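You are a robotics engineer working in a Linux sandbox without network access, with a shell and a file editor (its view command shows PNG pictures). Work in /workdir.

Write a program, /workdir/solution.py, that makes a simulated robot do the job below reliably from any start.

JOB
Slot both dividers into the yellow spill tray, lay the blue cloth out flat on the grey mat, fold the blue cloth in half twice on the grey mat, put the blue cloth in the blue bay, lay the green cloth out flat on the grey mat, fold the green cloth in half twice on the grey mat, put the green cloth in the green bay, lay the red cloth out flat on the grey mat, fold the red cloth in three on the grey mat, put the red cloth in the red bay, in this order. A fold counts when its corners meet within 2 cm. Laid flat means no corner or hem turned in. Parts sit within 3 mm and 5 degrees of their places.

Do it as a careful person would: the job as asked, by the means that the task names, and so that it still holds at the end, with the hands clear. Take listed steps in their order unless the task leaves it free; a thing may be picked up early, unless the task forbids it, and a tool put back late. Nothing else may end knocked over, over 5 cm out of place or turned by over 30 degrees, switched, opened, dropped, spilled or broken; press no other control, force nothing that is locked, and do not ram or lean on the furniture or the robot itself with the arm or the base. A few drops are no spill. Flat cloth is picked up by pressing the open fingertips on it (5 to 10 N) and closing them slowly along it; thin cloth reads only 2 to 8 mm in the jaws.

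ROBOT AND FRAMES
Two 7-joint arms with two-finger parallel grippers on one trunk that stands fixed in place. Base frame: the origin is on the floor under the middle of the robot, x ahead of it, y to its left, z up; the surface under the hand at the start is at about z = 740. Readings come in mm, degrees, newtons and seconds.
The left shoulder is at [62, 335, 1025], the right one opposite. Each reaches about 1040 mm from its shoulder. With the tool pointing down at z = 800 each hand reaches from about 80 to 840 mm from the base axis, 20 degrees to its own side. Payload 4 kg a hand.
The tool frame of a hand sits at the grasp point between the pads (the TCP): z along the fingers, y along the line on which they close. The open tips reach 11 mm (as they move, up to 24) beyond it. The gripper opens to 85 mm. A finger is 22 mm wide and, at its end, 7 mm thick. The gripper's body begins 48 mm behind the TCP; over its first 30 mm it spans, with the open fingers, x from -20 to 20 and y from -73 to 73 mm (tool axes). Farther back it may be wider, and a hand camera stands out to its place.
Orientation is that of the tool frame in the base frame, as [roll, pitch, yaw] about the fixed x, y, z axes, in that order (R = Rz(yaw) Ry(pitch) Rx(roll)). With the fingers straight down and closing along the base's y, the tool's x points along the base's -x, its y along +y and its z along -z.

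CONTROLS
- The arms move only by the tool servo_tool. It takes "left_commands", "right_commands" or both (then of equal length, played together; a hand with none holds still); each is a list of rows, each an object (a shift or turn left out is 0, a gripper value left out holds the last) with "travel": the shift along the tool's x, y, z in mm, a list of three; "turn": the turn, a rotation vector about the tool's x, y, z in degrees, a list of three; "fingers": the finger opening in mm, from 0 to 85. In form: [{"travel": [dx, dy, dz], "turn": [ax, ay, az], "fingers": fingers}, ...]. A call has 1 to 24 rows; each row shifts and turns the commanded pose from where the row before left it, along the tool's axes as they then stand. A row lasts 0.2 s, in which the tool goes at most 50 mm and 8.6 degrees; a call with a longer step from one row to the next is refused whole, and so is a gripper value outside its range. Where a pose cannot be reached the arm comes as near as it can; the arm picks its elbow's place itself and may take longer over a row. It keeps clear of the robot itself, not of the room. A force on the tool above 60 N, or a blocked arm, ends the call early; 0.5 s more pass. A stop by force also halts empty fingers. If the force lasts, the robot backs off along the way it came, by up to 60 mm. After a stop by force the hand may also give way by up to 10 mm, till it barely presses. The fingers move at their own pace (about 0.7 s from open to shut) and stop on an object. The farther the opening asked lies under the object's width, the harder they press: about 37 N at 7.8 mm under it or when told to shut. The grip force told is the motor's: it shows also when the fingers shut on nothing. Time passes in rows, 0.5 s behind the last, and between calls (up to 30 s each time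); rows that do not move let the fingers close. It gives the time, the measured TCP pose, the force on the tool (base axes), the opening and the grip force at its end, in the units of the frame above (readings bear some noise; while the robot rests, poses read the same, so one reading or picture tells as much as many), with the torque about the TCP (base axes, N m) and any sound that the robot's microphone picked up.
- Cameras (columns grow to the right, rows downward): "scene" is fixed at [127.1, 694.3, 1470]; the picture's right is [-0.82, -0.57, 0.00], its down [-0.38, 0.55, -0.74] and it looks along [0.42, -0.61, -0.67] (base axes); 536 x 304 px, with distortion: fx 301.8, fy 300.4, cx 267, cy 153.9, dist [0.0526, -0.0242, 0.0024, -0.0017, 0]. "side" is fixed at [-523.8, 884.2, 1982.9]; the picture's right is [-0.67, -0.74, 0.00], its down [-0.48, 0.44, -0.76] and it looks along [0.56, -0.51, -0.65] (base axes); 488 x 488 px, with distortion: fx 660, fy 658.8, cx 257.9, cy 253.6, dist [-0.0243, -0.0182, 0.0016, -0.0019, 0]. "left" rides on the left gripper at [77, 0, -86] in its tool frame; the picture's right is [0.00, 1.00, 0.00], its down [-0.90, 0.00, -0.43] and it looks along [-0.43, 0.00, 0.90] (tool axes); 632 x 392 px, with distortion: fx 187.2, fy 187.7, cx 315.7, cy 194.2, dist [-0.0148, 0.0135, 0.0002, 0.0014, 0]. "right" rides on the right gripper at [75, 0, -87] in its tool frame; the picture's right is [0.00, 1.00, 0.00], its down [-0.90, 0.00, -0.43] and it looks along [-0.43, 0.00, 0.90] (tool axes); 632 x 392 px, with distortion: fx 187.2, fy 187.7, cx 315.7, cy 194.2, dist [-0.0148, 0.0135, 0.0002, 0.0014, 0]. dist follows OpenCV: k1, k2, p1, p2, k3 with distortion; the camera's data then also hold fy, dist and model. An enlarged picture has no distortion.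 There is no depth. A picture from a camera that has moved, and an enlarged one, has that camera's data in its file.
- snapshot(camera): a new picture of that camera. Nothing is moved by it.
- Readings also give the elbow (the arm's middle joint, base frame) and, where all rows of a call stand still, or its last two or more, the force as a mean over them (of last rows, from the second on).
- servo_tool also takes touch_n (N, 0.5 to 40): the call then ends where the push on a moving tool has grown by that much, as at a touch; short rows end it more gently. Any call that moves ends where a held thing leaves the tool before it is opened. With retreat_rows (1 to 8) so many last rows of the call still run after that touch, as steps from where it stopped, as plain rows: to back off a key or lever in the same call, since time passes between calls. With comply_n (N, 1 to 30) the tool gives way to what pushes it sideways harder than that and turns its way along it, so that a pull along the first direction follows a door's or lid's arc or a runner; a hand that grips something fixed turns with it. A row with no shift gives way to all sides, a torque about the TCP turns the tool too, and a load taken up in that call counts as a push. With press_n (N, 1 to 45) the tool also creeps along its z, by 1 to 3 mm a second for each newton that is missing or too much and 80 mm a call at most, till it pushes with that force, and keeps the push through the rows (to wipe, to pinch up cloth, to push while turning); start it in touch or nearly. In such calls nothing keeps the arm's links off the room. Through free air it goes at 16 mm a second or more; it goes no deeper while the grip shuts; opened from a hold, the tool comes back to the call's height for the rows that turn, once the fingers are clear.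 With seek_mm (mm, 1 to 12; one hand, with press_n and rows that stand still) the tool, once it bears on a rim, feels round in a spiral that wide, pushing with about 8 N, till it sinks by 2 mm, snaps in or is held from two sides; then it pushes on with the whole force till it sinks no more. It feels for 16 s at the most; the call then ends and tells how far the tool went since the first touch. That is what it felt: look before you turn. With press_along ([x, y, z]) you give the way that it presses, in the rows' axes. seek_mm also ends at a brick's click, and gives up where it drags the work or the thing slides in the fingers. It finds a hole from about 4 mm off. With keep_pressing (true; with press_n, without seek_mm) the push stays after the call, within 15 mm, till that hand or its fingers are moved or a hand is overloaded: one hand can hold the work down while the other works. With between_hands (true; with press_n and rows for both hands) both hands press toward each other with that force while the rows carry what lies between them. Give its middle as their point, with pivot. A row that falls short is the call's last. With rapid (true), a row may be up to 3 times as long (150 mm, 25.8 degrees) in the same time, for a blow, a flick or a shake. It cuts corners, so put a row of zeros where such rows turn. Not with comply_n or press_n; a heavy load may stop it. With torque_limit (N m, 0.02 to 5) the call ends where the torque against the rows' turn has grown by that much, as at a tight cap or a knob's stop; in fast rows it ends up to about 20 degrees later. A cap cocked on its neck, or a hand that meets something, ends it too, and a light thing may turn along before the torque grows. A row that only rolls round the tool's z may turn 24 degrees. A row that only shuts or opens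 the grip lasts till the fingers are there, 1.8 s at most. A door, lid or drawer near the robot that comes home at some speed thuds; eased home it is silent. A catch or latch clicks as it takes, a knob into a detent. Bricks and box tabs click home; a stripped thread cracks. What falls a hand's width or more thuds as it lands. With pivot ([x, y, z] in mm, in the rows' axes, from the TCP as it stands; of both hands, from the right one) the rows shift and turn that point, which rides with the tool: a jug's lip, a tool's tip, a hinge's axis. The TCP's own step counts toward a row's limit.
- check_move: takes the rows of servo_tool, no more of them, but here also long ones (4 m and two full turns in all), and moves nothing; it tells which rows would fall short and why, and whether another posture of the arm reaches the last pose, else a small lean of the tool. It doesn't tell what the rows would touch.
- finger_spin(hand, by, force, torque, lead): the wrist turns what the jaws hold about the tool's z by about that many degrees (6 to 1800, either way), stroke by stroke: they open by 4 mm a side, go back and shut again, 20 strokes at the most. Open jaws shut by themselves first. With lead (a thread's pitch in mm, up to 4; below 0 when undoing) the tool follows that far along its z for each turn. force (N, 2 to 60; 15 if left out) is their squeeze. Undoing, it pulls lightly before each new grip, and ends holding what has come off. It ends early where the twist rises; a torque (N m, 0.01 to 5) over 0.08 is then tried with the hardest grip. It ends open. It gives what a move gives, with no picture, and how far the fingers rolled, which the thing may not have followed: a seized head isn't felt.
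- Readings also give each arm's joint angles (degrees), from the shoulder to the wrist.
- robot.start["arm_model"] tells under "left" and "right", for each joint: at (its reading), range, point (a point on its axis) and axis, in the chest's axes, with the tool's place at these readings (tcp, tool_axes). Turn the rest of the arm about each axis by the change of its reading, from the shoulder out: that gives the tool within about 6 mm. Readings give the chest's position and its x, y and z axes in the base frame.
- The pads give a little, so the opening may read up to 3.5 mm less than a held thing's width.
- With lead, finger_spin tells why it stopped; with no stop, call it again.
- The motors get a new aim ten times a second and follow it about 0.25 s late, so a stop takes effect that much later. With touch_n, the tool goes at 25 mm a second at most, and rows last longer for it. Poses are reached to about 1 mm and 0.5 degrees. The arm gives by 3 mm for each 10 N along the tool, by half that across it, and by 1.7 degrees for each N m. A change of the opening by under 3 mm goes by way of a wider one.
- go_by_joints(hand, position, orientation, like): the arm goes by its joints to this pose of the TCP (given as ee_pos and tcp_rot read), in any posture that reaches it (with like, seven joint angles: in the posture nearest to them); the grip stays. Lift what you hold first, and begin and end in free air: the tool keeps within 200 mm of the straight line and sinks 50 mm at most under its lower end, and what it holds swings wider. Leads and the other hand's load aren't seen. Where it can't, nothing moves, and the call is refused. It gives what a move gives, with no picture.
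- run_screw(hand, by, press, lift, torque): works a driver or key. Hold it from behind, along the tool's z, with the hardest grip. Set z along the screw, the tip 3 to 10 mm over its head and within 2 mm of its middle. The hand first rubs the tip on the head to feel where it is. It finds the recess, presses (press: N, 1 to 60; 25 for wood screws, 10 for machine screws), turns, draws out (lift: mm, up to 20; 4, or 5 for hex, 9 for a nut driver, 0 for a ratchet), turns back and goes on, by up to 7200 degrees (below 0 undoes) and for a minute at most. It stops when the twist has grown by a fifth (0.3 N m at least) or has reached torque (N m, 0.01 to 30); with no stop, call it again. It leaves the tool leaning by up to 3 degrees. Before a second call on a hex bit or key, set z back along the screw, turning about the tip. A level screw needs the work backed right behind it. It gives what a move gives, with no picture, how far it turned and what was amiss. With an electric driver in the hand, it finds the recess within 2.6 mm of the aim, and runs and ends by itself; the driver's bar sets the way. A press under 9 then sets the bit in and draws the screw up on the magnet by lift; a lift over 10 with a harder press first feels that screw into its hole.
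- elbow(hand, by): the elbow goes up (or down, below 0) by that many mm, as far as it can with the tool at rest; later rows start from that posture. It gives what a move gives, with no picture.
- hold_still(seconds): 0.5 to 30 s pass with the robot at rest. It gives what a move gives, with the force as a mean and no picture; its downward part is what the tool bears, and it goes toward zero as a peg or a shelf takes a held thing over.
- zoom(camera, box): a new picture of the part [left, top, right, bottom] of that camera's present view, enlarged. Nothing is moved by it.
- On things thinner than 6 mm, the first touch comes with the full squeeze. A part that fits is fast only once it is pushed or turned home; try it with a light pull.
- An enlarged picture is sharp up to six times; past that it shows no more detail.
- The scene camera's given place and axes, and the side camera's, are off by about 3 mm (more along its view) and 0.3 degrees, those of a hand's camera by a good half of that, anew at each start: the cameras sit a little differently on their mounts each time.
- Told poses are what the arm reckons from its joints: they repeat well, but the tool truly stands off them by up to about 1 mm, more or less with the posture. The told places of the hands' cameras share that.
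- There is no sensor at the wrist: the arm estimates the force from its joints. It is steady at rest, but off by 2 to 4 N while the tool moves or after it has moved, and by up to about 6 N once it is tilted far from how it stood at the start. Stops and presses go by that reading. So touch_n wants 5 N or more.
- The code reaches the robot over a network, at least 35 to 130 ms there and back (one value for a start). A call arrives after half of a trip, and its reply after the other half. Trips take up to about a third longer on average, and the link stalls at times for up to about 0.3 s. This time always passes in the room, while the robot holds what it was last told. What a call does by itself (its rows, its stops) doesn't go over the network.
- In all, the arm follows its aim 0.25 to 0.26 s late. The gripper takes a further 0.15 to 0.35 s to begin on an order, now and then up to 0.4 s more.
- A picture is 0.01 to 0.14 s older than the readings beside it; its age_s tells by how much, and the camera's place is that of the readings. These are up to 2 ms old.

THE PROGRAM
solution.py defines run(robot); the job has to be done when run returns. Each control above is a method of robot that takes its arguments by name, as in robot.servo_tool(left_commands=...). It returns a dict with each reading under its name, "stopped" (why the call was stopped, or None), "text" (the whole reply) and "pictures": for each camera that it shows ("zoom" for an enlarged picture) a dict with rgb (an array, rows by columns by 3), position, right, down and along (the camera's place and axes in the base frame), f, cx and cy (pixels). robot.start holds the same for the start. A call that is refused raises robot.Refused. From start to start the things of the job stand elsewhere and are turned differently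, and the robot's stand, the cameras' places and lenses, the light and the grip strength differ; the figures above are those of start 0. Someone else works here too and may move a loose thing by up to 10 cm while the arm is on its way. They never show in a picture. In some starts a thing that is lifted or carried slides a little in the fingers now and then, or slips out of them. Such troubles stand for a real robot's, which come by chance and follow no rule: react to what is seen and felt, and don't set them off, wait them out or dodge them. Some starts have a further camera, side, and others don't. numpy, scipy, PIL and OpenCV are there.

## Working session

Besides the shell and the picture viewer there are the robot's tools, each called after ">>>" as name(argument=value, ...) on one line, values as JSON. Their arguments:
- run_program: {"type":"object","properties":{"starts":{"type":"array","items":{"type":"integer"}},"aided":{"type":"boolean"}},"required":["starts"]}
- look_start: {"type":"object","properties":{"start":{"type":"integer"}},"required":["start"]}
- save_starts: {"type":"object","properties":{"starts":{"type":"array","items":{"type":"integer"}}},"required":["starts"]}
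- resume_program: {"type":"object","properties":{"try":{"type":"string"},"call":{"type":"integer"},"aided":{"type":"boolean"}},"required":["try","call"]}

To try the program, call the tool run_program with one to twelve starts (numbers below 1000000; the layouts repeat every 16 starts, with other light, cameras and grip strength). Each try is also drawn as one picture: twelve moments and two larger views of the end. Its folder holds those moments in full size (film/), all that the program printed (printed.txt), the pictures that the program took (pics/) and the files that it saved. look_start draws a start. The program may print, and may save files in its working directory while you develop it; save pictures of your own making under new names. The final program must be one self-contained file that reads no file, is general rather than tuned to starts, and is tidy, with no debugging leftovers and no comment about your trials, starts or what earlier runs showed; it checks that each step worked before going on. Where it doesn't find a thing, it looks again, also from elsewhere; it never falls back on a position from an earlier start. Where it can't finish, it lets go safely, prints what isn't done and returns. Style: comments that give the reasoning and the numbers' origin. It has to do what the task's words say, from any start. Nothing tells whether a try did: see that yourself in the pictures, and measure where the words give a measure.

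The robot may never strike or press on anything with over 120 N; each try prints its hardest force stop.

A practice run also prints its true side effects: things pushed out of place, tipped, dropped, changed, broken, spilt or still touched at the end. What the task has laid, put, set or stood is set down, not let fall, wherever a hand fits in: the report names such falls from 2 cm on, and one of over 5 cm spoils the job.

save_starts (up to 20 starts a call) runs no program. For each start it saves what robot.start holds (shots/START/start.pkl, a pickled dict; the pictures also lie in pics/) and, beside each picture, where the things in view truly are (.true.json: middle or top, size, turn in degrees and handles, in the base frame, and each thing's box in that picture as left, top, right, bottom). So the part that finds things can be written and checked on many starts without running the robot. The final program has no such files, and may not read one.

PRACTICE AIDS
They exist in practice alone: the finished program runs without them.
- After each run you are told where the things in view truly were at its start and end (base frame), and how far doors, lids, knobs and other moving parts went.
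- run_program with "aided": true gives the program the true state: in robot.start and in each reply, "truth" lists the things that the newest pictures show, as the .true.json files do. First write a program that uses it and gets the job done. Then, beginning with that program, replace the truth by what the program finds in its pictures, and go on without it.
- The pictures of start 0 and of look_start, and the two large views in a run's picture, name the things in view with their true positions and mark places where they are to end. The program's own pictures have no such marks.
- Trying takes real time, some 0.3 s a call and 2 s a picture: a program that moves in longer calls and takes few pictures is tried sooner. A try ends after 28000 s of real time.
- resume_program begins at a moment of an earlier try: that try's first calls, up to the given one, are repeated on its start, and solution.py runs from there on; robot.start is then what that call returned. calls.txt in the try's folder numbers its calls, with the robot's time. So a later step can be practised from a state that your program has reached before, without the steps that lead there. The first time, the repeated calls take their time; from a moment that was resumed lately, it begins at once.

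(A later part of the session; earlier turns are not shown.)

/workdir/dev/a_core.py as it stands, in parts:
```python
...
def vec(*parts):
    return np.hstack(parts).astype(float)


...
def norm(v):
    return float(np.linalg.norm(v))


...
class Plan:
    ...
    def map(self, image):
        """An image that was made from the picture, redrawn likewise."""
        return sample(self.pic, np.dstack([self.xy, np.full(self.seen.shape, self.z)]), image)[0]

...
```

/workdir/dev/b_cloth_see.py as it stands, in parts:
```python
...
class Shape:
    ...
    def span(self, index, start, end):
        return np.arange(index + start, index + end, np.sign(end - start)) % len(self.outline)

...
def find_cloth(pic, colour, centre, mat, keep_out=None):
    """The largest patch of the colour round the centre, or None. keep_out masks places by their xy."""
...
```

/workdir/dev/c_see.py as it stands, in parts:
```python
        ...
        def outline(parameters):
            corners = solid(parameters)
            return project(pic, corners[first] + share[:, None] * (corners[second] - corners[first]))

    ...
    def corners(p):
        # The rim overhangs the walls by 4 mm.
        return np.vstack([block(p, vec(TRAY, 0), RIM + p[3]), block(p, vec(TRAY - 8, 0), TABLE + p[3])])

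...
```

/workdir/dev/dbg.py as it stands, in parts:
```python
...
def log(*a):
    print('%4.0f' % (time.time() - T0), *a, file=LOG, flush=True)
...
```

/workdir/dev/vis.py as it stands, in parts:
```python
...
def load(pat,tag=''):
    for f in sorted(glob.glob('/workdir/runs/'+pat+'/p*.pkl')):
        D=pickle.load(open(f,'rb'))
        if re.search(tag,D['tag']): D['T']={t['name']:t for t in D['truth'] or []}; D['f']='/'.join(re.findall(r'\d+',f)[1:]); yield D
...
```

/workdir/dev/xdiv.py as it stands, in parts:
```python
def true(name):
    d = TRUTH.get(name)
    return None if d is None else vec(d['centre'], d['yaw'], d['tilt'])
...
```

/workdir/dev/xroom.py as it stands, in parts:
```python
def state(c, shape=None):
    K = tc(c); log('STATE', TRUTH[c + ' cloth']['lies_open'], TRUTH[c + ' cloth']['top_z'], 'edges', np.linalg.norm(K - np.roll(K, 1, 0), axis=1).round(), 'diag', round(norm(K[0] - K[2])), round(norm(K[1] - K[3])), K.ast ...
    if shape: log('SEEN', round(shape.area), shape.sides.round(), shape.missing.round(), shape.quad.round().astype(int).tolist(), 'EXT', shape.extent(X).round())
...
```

```bash
cd /workdir && ls runs | awk -F_ '{print $1}' | sort | uniq -c | tr '\n' ' '; echo; cat dev/seq.py dev/show.py dev/ops.py; python3 dev/ops.py runs/020_* runs/032_* 2>&1 | cut -c1-260 | head -60
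```

```text
      1 002       1 003       6 004       5 005       3 006       2 007       3 008      10 009       6 010       1 011       1 012       1 013       1 014       1 015       1 016       1 017       1 018       1 019       6 020       1 021       1 022       1 023       1 024       1 025       1 026       1 027       1 028       4 029       6 030      12 031      12 032      12 033 
import sys,re
# seq.py rundirs -> all cloth look pictures in order (padded to n per run)
n=int(sys.argv[1])
for d in sys.argv[2:]:
    out=[]
    for blk in open(d+'/log.txt').read().split(' OP ')[1:]:
        if 'STATE' in blk:
            z=re.findall(r'#(\d+) zoom',blk.split('STATE')[0]); out.append(d+'/p%03d.pkl'%int(z[-1]))
    print(*(out+out[-1:]*n)[:n])
import sys,pickle,glob,os; sys.path.insert(0,'/workdir/dev')
from a_core import *
# usage: show.py cols size files...   (map view: far = up, left = left)
cols,size=int(sys.argv[1]),int(sys.argv[2]); ims=[]
for f in sys.argv[3:]:
    D=pickle.load(open(f,'rb')); p=D['pic']
    if os.environ.get('RAW'):
        im=p['rgb'][...,::-1].copy()
        if p['down'][2]>.7: im=im[::-1,::-1].copy()
        im=cv2.resize(im,(size,size*392//632),interpolation=cv2.INTER_AREA)
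    else:
        H,W=p['rgb'].shape[:2]
        ray=p['along']+p['right']*(W/2-p['cx'])/p['f']+p['down']*(H/2-p['cy'])/p['f']
        t=(741-p['position'][2])/ray[2]; c=p['position']+t*ray; half=float(os.environ.get('HALF',0)) or abs(t)*H/p['f']/2*1.05
        pl=Plan(p,c[:2]-half,c[:2]+half,742,2*half/size)
        im=np.ascontiguousarray((pl.rgb*pl.seen[...,None])[:size,:size].transpose(1,0,2)[::-1,::-1,::-1])
        for t in D.get('truth') or []:
            if 'own_corners' in t:
                for k,X in enumerate(np.array(t['own_corners'],float)):
                    X=p['position']+(X-p['position'])*(742-p['position'][2])/(X[2]-p['position'][2])
                    u=pl.to_px(X); q=(int(size-1-u[1]),int(size-1-u[0]))
                    cv2.circle(im,q,6,(0,255,255),1); cv2.putText(im,str(k),(q[0]+6,q[1]-6),0,.45,(0,255,255),1)
    s=f.split('/')[-2].split('_')[-1][5:]+':'+f.split('/')[-1][1:-4]+' '+str(D.get('tag',''))
    cv2.putText(im,s,(3,14),0,0.45,(0,0,0),3);cv2.putText(im,s,(3,14),0,0.45,(255,255,255),1)
    ims.append(im)
H=max(i.shape[0] for i in ims);W=max(i.shape[1] for i in ims)
m=np.zeros(((len(ims)+cols-1)//cols*H,cols*W,3),np.uint8)
for k,i in enumerate(ims): m[k//cols*H:k//cols*H+i.shape[0],k%cols*W:k%cols*W+i.shape[1]]=i
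cv2.imwrite('/tmp/m.png',m)
import sys,re,json,numpy as np
# one line per start, one field per operation
for d in sys.argv[1:]:
    t=open(d+'/log.txt').read(); print('\n==',d.split('/')[-1],re.findall(r't=([\d.]+)',t)[-1:],end=' ')
    for blk in t.split(' OP ')[1:]:
        name=blk.split('\n')[0]
        if name.startswith(('survey','locate','take','gauge','insert')): continue
        plan=re.findall(r'PLAN (.*)',blk)
        if plan and plan[-1]=="None" and not name.startswith(('fold','stow')) and 'STATE' not in blk: continue
        pr=[l for l in blk.split(' corner in tool')[0].split('\n') if 'press_n' in l]
        gaps=re.findall(r'gap=([\d.]+)',pr[-1]) if pr and not name.startswith('smooth') else ''
        st=re.findall(r'STATE (\S+) (\S+) .*(\[\[.*\]\])',blk); seen=re.findall(r'SEEN (\d+) (\[.*?\]) (\[.*?\]).*EXT (\[.*?\])',blk)
        pl=''.join(h[0].upper()+n for h,n in re.findall(r"'(\w+)', (\d+)",plan[-1])) or 'NOPLAN' if plan else ''
        out=[name,pl,*gaps,'>']; nums=lambda x: re.sub(r'[\[\].]','',x).split()
        if st:
            K=np.array(json.loads(st[0][2])); out+=[st[0][0]]
            D=np.sort(np.linalg.norm(K[:,None,:2]-K[:,:2],axis=2)[np.triu_indices(4,1)]).round().astype(int); D3=np.sort(np.linalg.norm(K[:,None]-K,axis=2)[np.triu_indices(4,1)]).round().astype(int)
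            if float(st[0][0])>.9 or name.startswith(('fold','stow')): out+=['z',*(K[:,2]-741)]
            if name.startswith(('fold','stow')): out+=['d',*(D[:4] if D[-1]>150 else [D[-1],'3d',D3[-1]])]
            if seen and float(st[0][0])>.85: out+=['|',*nums(seen[0][1]),'m',*nums(seen[0][2])]
            elif seen and name.startswith(('fold','stow')): out+=['| e',*nums(seen[0][3])]
        print('\n ' if name.startswith('begin') else '',*out,*['!'+re.sub(r'stopped in row \d+ |the ','',x)[:40] for x in re.findall(r'!! (.*)',blk) if 'held thing' not in x and 'as much as' not in x and 'hardest' not in x],end=';')
print()

== 020_start0 ['647.0']  lay110 L8R24 2.0 8.5 > 0.84; lay211 L2R2 24.4 23.7 > 0.85; lay216 L2R2 2.9 2.9 > 0.93 z 1 1 1 1; lay225W L2R2 2.9 2.9 > 0.95 z 11 15 18 14; smooth2 R2 > 0.95 z 11 13 17 14; lay227W L2R2 1.6 4.0 > 1.0 z 1 1 1 1; fold1 p1 t4 b40 R4L4 1.6
== 020_start1 ['735.3']  lay221W L2R16 2.9 2.9 > 0.95 z 1 1 1 1; smooth0  > 0.95 z 1 1 1 1; lay225W L2R2 3.5 2.9 > 0.98 z 13 12 14 13; fold1 p0 t4 b40 R2L2 1.6 1.6 > 0.52 z 3 4 10 12 d 11 22 254 257; fold2 p1 t2 b34 L2R24 4.5 3.5 > 0.27 z 3 13 12 5 d 30 3d 30;
== 020_start11 ['555.4']  lay87 L2R24 2.3 2.6 > 0.54; lay116 L8R24 2.3 4.3 > 0.75; lay196 L2R2 15.2 15.5 > 0.74; lay199 L2R2 15.2 15.8 > 0.76; lay199 L2R2 2.0 2.0 > 0.98 z 11 1 1 24; smooth1 R2 > 0.99 z 11 1 1 8; fold1 p0 t2 b40 R2L2 1.7 1.7 > 0.49 z 6 1 1 5 d
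== 020_start2 ['470.0']  single L2 2.4 > 0.53; lay201 L2R2 2.4 2.0 > 0.99 z 11 1 4 1; smooth1 R2 > 0.94 z 12 1 4 1; lay228W L2R2 2.4 2.4 > 0.98 z 2 12 5 15; smooth1 R2 > 0.96 z 3 12 5 7; lay226W L2R2 2.4 1.5 > 0.96 z 2 13 1 11; fold1 p1 t2 b34 R3L3 2.4 1.5 > 0
== 020_start4 ['777.5']  single L2 2.9 > 0.68; lay149 L2R16 7.5 8.1 > 0.7; lay160 L8R2 2.9 3.9 > 0.81; lay220 L2R2 2.9 7.5 > 0.99 z 1 9 2 22; smooth1 R2 > 0.99 z 1 9 2 18; fold1 p1 t4 b40 R4L4 3.1 2.3 > 0.5 z 1 13 6 7 d 10 19 239 243; fold2 p1 t4 b40 R4L24 4.4
== 020_start7 ['578.8']  lay156 L16R24 3.1 1.9 > 0.89; lay228W L2R8 1.9 2.9 > 0.98 z 8 9 11 1; smooth1 L2 > 0.98 z 8 7 11 1; fold1 p1 t4 b40 R4L4 1.9 2.9 > 0.5 z 7 6 9 21 d 5 9 250 252; fold2 p1 t4 b40 R4L24 3.1 4.8 > 0.25 z 3 3 7 12 d 16 3d 17; stow p1 t2 b34
== 032_start0 ['616.1'] 
  begin blue  > 0.36; lay87 R16L32 2.3 2.3 > 0.66; lay220 L2R2 2.3 6.8 > 0.73; lay217W R2L2 2.3 2.3 > 0.99 z 3 12 7 1 | 259 260 249 251 m 4 5 3 0; fold2 R3L3 2.9 2.0 > 0.5 z 1 4 8 1 d 2 11 247 247 | e 266 125; fold4 L3R24 3.6 8.5 > 0.27 z 2 3 16 22 d 21 3d 28 
  begin green  > 0.26; single L0 4.4 > 0.36; lay109 L2R8 6.4 2.3 > 0.74; single L0 2.3 > 0.38; single L0 4.0 > 0.45; single L0 2.9 > 0.43; single L0 2.0 > 0.41; single L0 2.3 > 0.41; single L0 2.3 > 0.32; single L0 2.9 > 0.33; single L0 3.6 > 0.39; single  >;
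== 032_start1 ['617.5'] 
  begin blue  > 0.48; lay94 R24L2 2.9 2.6 > 0.54; lay154 L16R2 1.9 2.6 > 0.89 | 256 240 244 240 m 3 50 2 7; lay214W R2L8 2.6 2.9 > 0.94 z 1 3 4 1 | 238 246 253 256 m 11 1 7 3; lay226W L2R2 3.2 2.6 > 0.98 z 1 1 9 14 | 249 257 261 252 m 2 4 7 6; smooth2 L0 > 0.9
== 032_start11 ['508.4'] 
  begin blue  > 0.31; single L0 2.3 > 0.43; single L0 4.3 > 0.42; single L0 2.3 > 0.4; single L0 2.3 > 0.47; lay107 L2R32 2.3 2.6 > 0.56; single L0 2.0 > 0.46; lay98 L16R16 2.6 2.3 > 0.51; single L0 2.3 > 0.45; lay104 L16R2 2.3 3.3 > 0.4; single L0 5.0 > 0.44;
== 032_start2 ['325.7'] 
  begin blue  > 0.26; single L0 2.4 > 0.43; lay156 L2R2 9.2 8.4 > 0.98 z 2 9 1 1 | 255 247 258 255 m 3 5 3 3; fold2 R3L3 2.0 2.4 > 0.5 z 2 5 15 1 d 8 12 250 250 | e 260 129; fold4 L3R16 8.0 6.4 > 0.26 z 3 5 7 17 d 14 3d 18 | e 130 132; stow R3 3.6 > 0.23 z 5 7
  begin green  > 0.26; single L0 4.8 > 0.36; single  >;
== 032_start20 ['796.8'] 
  begin blue  > 0.38; single L0 4.0 > 0.44; lay98 L2R24 9.2 4.4 > 0.45; single L0 3.2 > 0.33; single L0 3.6 > 0.42; single L0 6.8 > 0.52; lay130 L2R8 2.4 10.0 > 0.8; lay221W L2R24 2.0 2.0 > 0.97 z 6 1 2 1 | 255 255 249 252 m 3 7 3 4; smooth1 R0 > 0.97 z 6 1 2 
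== 032_start24 ['983.4'] 
  begin blue  > 0.46; lay176 R8L8 2.2 1.4 > 0.58; lay220 L2R2 2.5 3.2 > 0.88 | 246 235 225 249 m 4 11 4 2; lay219W R2L8 2.5 2.5 > 0.97 z 12 4 1 4 | 250 257 255 252 m 9 2 3 6; smooth2 L0 > 0.97 z 12 2 1 4 | 248 257 256 252 m 6 2 3 5; fold2 L3R3 3.2 3.2 > 0.49 z
  begin green  > 0.24; single L0 2.9 > 0.31; lay94 R2L16 2.5 2.2 > 0.55; lay147 L2R2 2.5 2.5 > 0.84; lay223W R2L2 2.5 2.5 > 0.98 z 1 13 4 1 | 248 253 258 256 m 2 4 10 3; smooth1 R0 > 0.98 z 3 13 4 1 | 248 254 259 255 m 2 4 6 3; fold2 L3R3 3.2 2.5 > 0.47 z 4 8 
== 032_start28 ['770.0'] 
  begin blue  > 0.46; lay173 L2R16 3.1 3.5 > 0.6; lay225W R2L2 2.3 2.3 > 0.98 z 3 1 15 5 | 258 256 250 254 m 0 4 0 6; smooth1 L0 > 0.99 z 3 1 15 5 | 258 257 250 253 m 0 4 1 3; fold2 L3R3 2.7 2.7 > 0.5 z 3 1 3 14 d 2 9 249 251 | e 132 259; fold4 R16L3 4.3 3.5 >
  begin green  > 0.26; single L0 3.9 > 0.38; lay131 L2R2 2.3 2.7 > 0.44; single L0 2.0 > 0.46; single L0 2.7 > 0.43; lay125 L2R24 2.0 2.3 > 0.65; lay213 L8R2 2.3 2.3 > 0.97 z 1 1 1 1 | 256 252 256 248 m 8 13 3 3; smooth2 R0 > 0.97 z 1 1 1 1 | 249 260 257 248 m
== 032_start30 ['860.3'] 
  begin blue  > 0.35; single L0 2.3 > 0.47; lay138 L8R8 2.0 2.3 > 0.72; lay222W L2R2 2.3 2.3 > 0.99 z 12 1 1 2 | 256 251 258 258 m 1 4 5 6; smooth1 L0 > 0.99 z 11 1 1 2 | 257 251 257 257 m 2 4 5 5; fold2 R3L3 2.9 2.9 > 0.5 z 1 12 1 2 d 10 13 241 246 | e 265 12
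  begin green  > 0.26; single L0 6.8 > 0.5; single L0 1.3 > 0.38; lay133 R16L8 3.2 2.0 > 0.77; lay130 R2L24 3.2 2.3 > 0.91 z 1 12 2 3 | 253 145 273 61 m 3 2 0 1; lay224W R2L2 2.3 2.3 > 0.96 z 12 1 1 1 | 250 257 252 247 m 7 2 6 0; smooth2 R0 > 0.96 z 12 1 1 1 |
== 032_start4 ['1084.8'] 
  begin blue  > 0.38; single L0 3.9 > 0.37; lay195 L2R2 2.3 6.5 > 0.36; lay211 L2R2 2.9 2.9 > 0.91 z 10 14 1 1 | 256 223 241 261 m 10 5 1 5; lay230W L2R24 2.3 0.0 > 0.92 z 7 15 1 2 | 250 248 231 255 m 14 5 1 1; lay224W L2R24 2.9 0.0 > 0.88 | 249 249 210 253 m 
  begin green  > 0.25; single L0 3.9 > 0.3; single L0 6.5 > 0.4; lay158 L2R8 2.3 7.3 > 0.43; single L0 2.9 > 0.45; lay188 L2R2 2.3 3.6 > 0.88 | 239 244 261 229 m 11 6 7 2; lay230W L2R24 0.0 0.0 > 0.88 | 238 245 262 228 m 11 6 7 2; lay232W L2R24 2.3 2.3 > 0.52;
== 032_start5 ['1338.7'] 
  begin blue  > 0.46; lay115 R16L2 2.0 2.4 > 0.76; lay220W R2L2 2.4 2.4 > 0.91 z 1 15 10 1 | 255 232 257 228 m 3 2 2 2; lay226W R2L2 2.8 3.2 > 0.91 z 2 1 4 1 | 257 232 254 233 m 3 3 1 3; lay224W R2L2 2.4 2.4 > 0.98 z 10 13 12 12 | 255 252 258 256 m 4 0 2 13; s
  begin green  > 0.33; single L0 3.2 > 0.34; single L0 4.1 > 0.35; lay122 R2L8 2.8 3.6 > 0.57; lay201 R2L2 2.4 2.4 > 0.96 z 5 20 12 1 | 251 257 244 254 m 5 2 9 3; smooth1 L0 > 0.96 z 5 6 12 1 | 251 257 245 254 m 5 1 2 2; lay224W L2R2 2.4 2.4 > 0.97 z 6 9 1 15 
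== 032_start7 ['646.5'] 
  begin blue  > 0.4; lay161 R24L24 2.9 1.9 > 0.89 | 259 250 242 239 m 54 8 3 3; lay211W L2R8 2.4 2.4 > 0.98 z 1 11 12 12 | 250 252 256 255 m 4 0 5 2; fold2 R3L3 3.1 2.9 > 0.52 z 1 2 0 2 d 4 19 251 252 | e 265 133; fold4 L3R16 8.4 6.5 > 0.29 z 1 15 9 1 d 26 3d 
== 032_start9 ['395.9'] 
  begin blue  > 0.41; lay166 L16R8 0.0 2.4 > 0.45; single L0 2.8 > 0.45; single L0 2.8 > 0.4; single L0 2.8 > 0.35; lay122 L2R8 2.4 2.4 > 0.7; lay221W L2R32 2.4 4.9 > 0.98 z 6 1 14 5 | 255 254 255 256 m 0 7 1 2; smooth1 R0 > 0.98 z 6 1 14 5 | 253 253 257 252 m
```

```bash
cd /workdir && python3 dev/show.py 6 330 $(python3 dev/seq.py 6 runs/032_start0 runs/032_start11 runs/032_start20 runs/032_start9 runs/032_start5)
```

```text
(no output)
```

View /tmp/m.png

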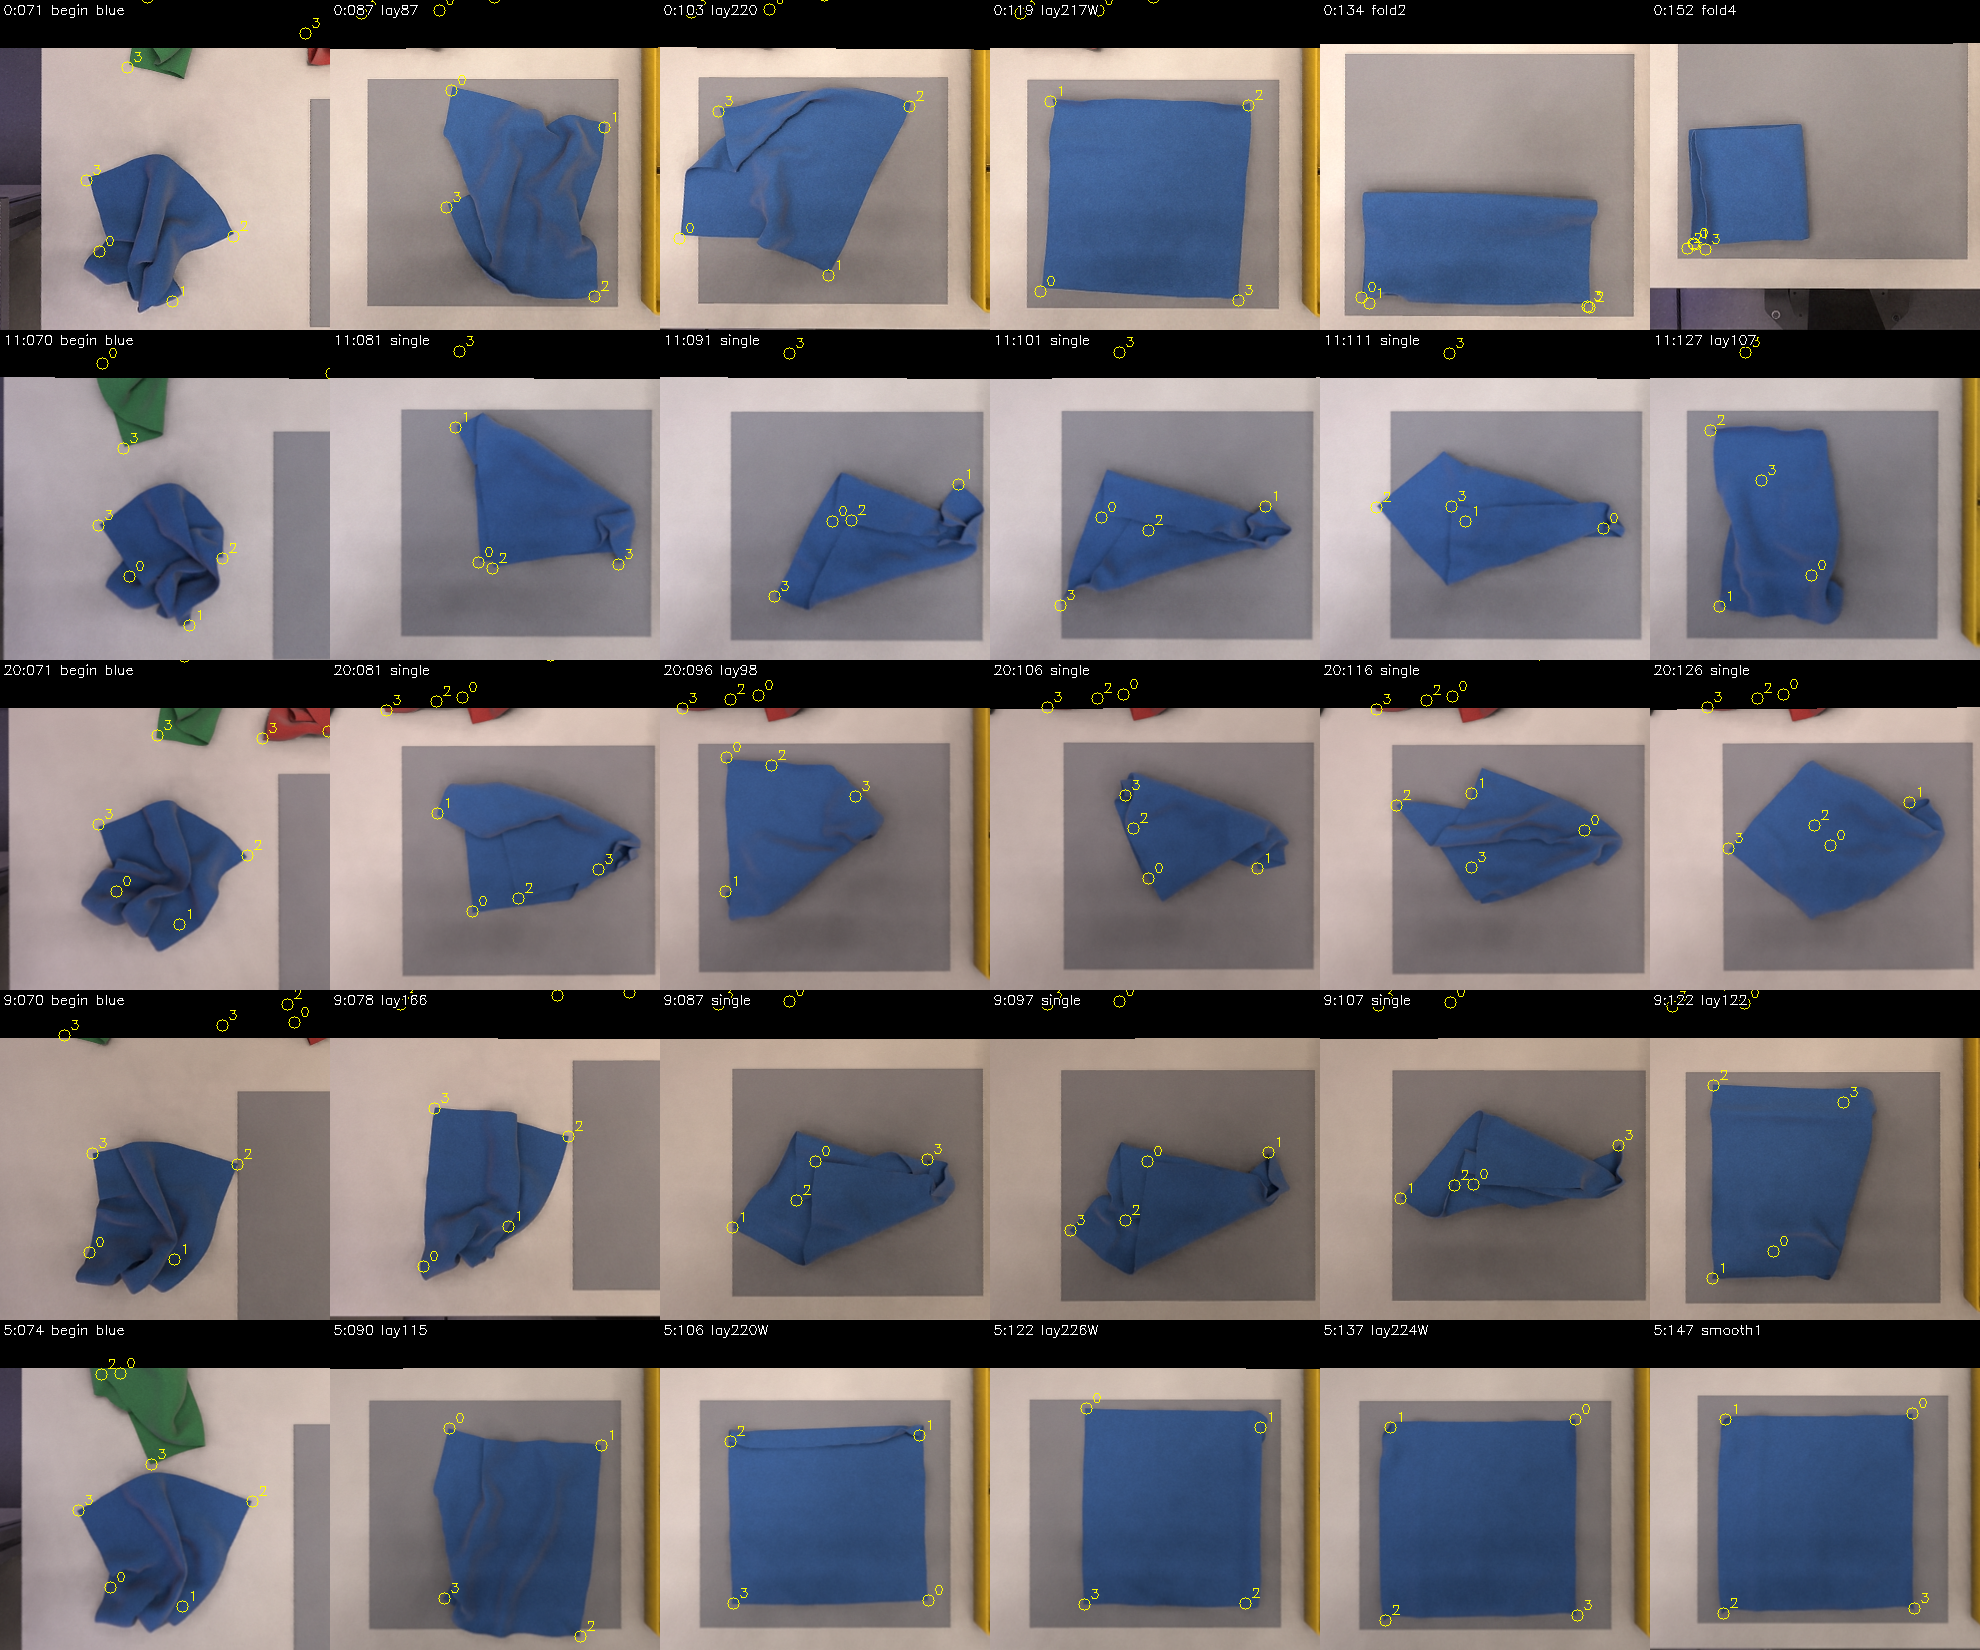

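```bash
cd /workdir && cat > dev/heaps.py <<'EOF'
import sys,re,glob
# first look picture of each cloth in each run
c=sys.argv[1]; seen=set()
for d in sorted(glob.glob('/workdir/runs/0[23]*')):
    try: t=open(d+'/log.txt').read()
    except: continue
    for blk in t.split(' OP ')[1:]:
        if blk.startswith('begin '+c) and 'STATE' in blk:
            n=int(re.findall(r'start(\d+)',d)[-1])%16
            if n in seen: continue
            seen.add(n); print(d+'/p%03d.pkl'%int(re.findall(r'#(\d+) zoom',blk.split('STATE')[0])[-1]))
EOF
HALF=150 python3 dev/show.py 6 330 $(python3 dev/heaps.py blue) $(python3 dev/heaps.py green) $(python3 dev/heaps.py red)
```

```text
(no output)
```

View /tmp/m.png

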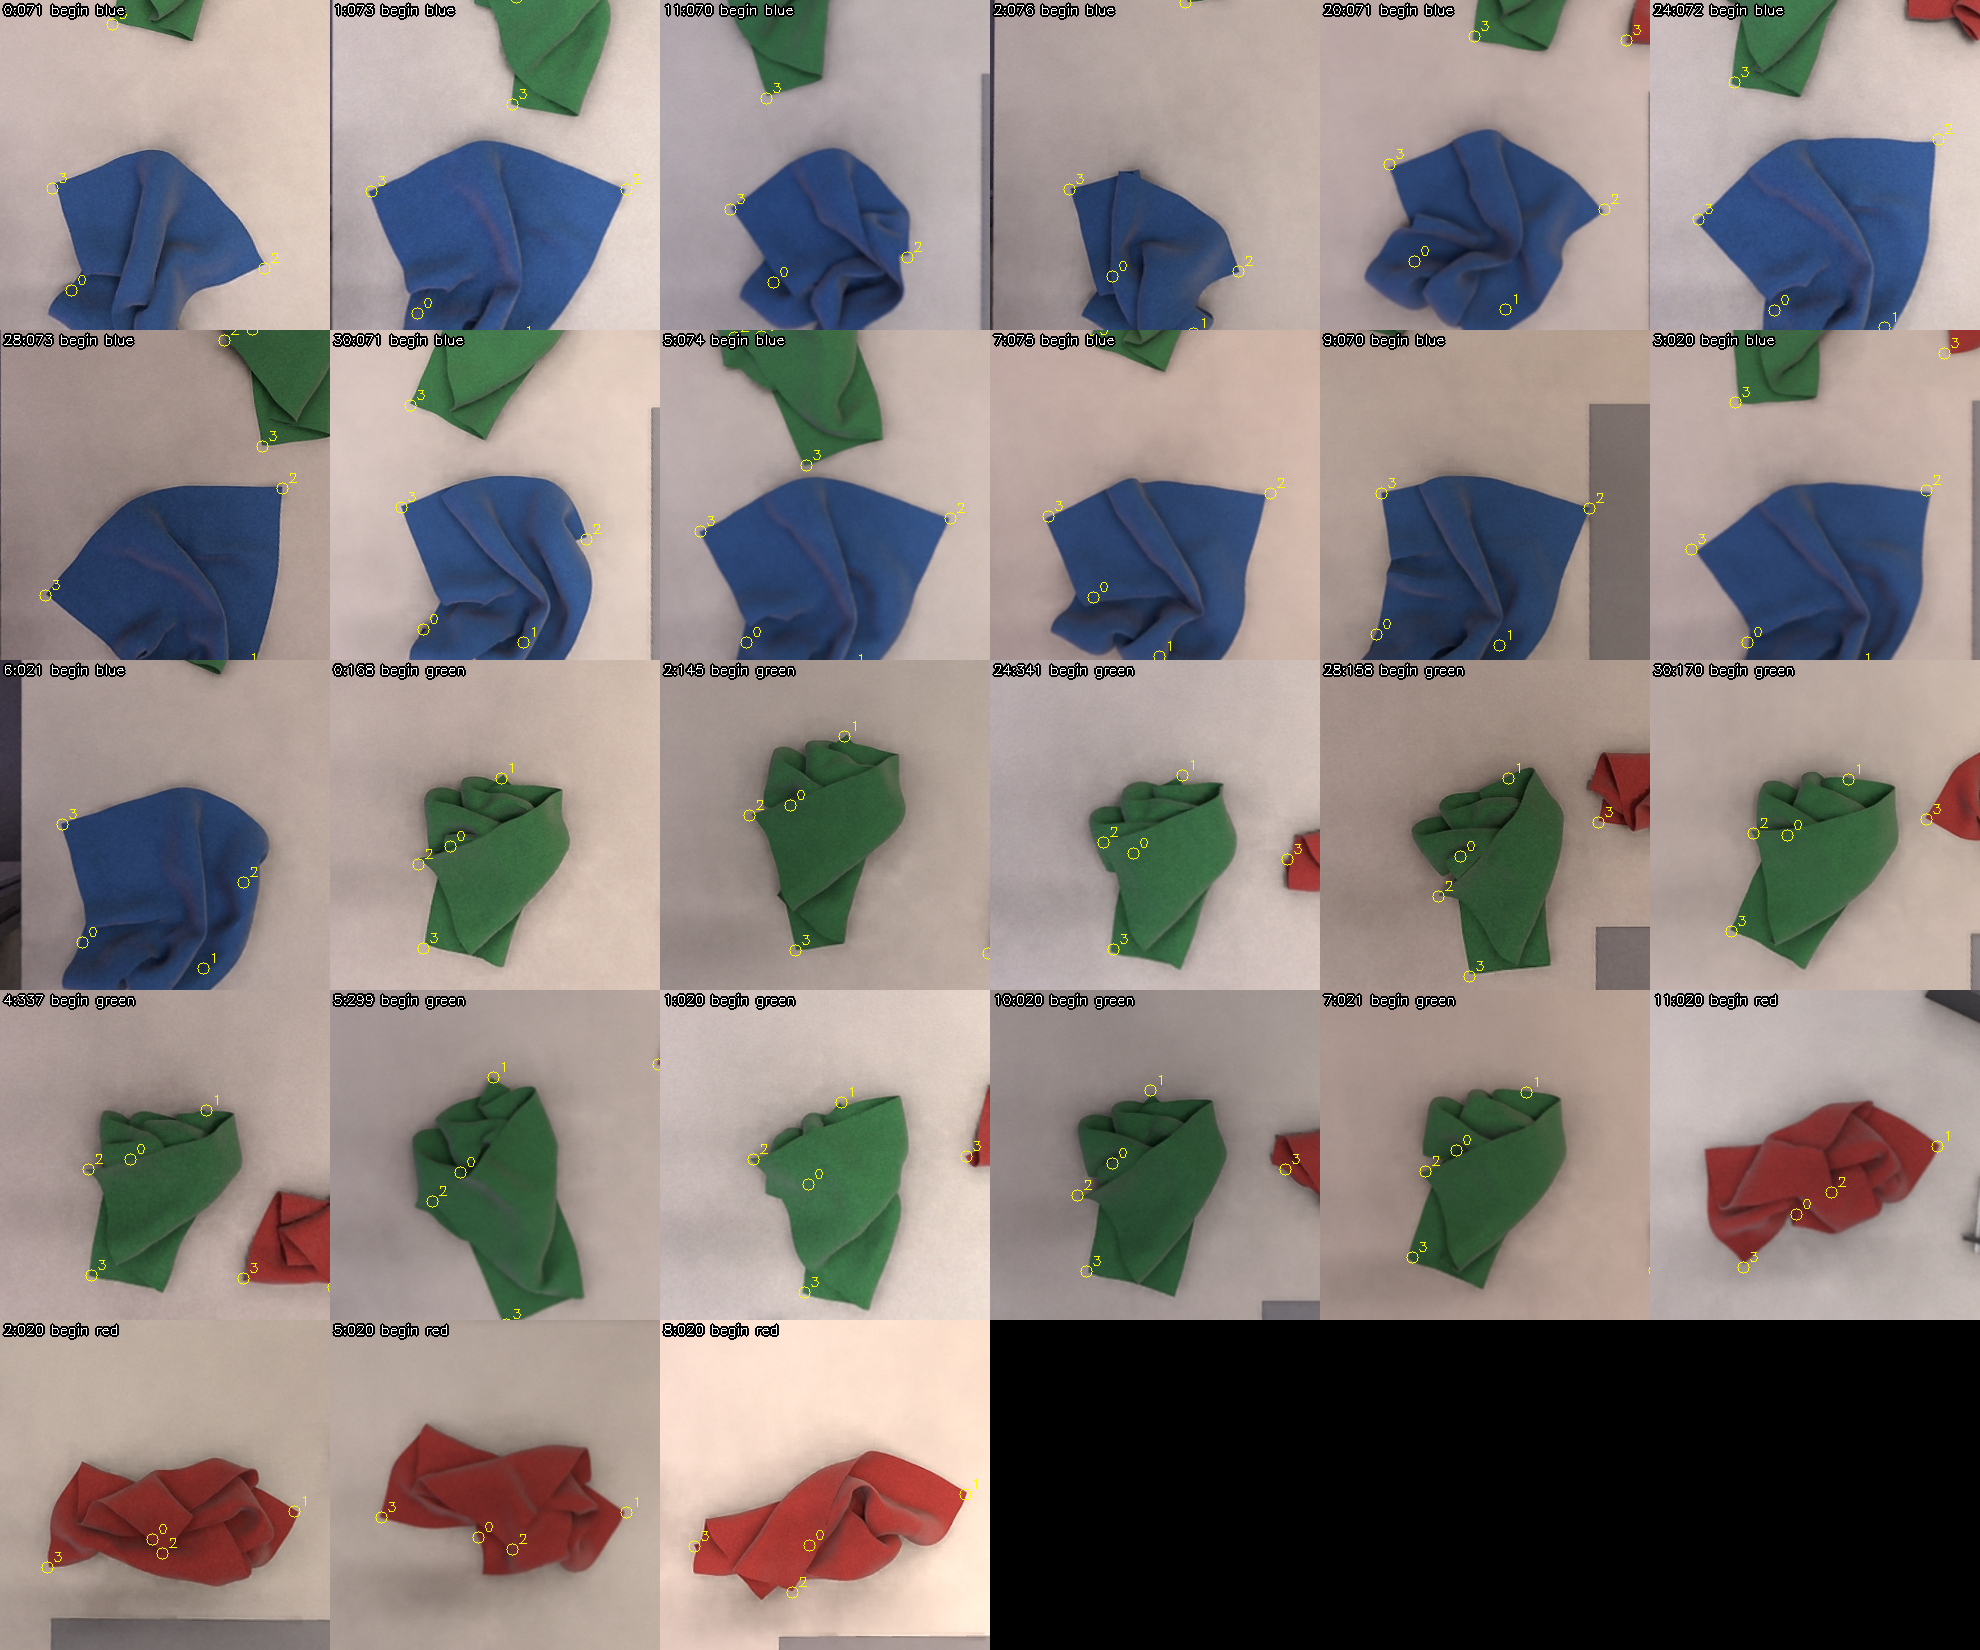

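```bash
cd /workdir && cat > dev/looks.py <<'EOF'
"""cache of all cloth look pictures with truth"""
import sys,re,glob,pickle,os
src=''.join(open('/workdir/dev/'+f).read() for f in ('a_core.py','b_cloth_see.py'))
exec(src)
def looks(pats):
    for d in sorted(sum((glob.glob('/workdir/runs/'+p) for p in pats),[])):
        try: t=open(d+'/log.txt').read()
        except: continue
        c='blue'
        for blk in t.split(' OP ')[1:]:
            name=blk.split('\n')[0]
            if name.startswith('begin'): c=name.split()[1]
            if 'STATE' not in blk or name.startswith(('fold','stow')): continue
            z=re.findall(r'#(\d+) zoom left',blk.split('STATE')[0])
            if not z: continue
            f=d+'/p%03d.pkl'%int(z[-1]); D=pickle.load(open(f,'rb'))
            T={x['name']:x for x in D['truth'] or []}
            if c+' cloth' not in T: continue
            yield f,name,c,D['pic'],T
def mat_of(f):
    n=int(re.findall(r'start(\d+)',f)[-1])%16
    import json
    for g in glob.glob('/workdir/shots/%d/pics/*.true.json'%n):
        for t in json.load(open(g))['things']:
            if 'mat' in t['name']: return np.array(t.get('top') or t.get('middle'))[:2]
def shape_of(f,c,pic,T):
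    K=np.array(T[c+' cloth']['own_corners'],float)
    return find_cloth(pic,c,vec(K[:,:2].mean(0),742),mat_of(f)),K
EOF
cat > /tmp/e1.py <<'EOF'
exec(open('/workdir/dev/looks.py').read())
from multiprocessing import Pool
def job(a):
    f,name,c,pic,T=a
    s,K=shape_of(f,c,pic,T)
    if s is None: return []
    out=[]
    for k in s.corners:
        d=np.linalg.norm(K[:,:2]-k['tip'],axis=1); i=k['index']; n=len(s.outline)
        out.append((f,name,T[c+' cloth']['lies_open'],d.min(),(d<14).sum(),k['doubt'],k['angle'],max(s.shadow[(i+17*w)%n] for w in (-1,1)),min(k['hems'].values()),max(k['hems'].values()),np.linalg.norm(s.outline[s.span(i,-6,7)]-k['tip'],axis=1).min()))
    return out
L=list(looks(['032*','033*','020*'])); print(len(L), os.cpu_count())
with Pool(4) as p: R=sum(p.map(job,L),[])
pickle.dump(R,open('/tmp/corners.pkl','wb'))
R=[r for r in R if r[2]<0.85]
A=np.array([r[2:] for r in R])
own=A[:,1]<9
for lo,hi in ((0,.5),(.5,.8),(.8,1.1),(1.1,1.5),(1.5,2),(2,3),(3,99)):
    m=(A[:,3]>=lo)&(A[:,3]<hi); print(lo,hi,m.sum(),own[m].sum(),(A[m,1]<25).sum())
EOF
time python3 /tmp/e1.py
```

```text
371 2
0 0.5 28 25 25
0.5 0.8 129 104 107
0.8 1.1 142 77 84
1.1 1.5 172 88 103
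1.5 2 300 85 117
2 3 260 28 71
3 99 703 80 203
real	1m30.395s
user	2m25.381s
sys	0m28.162s
```

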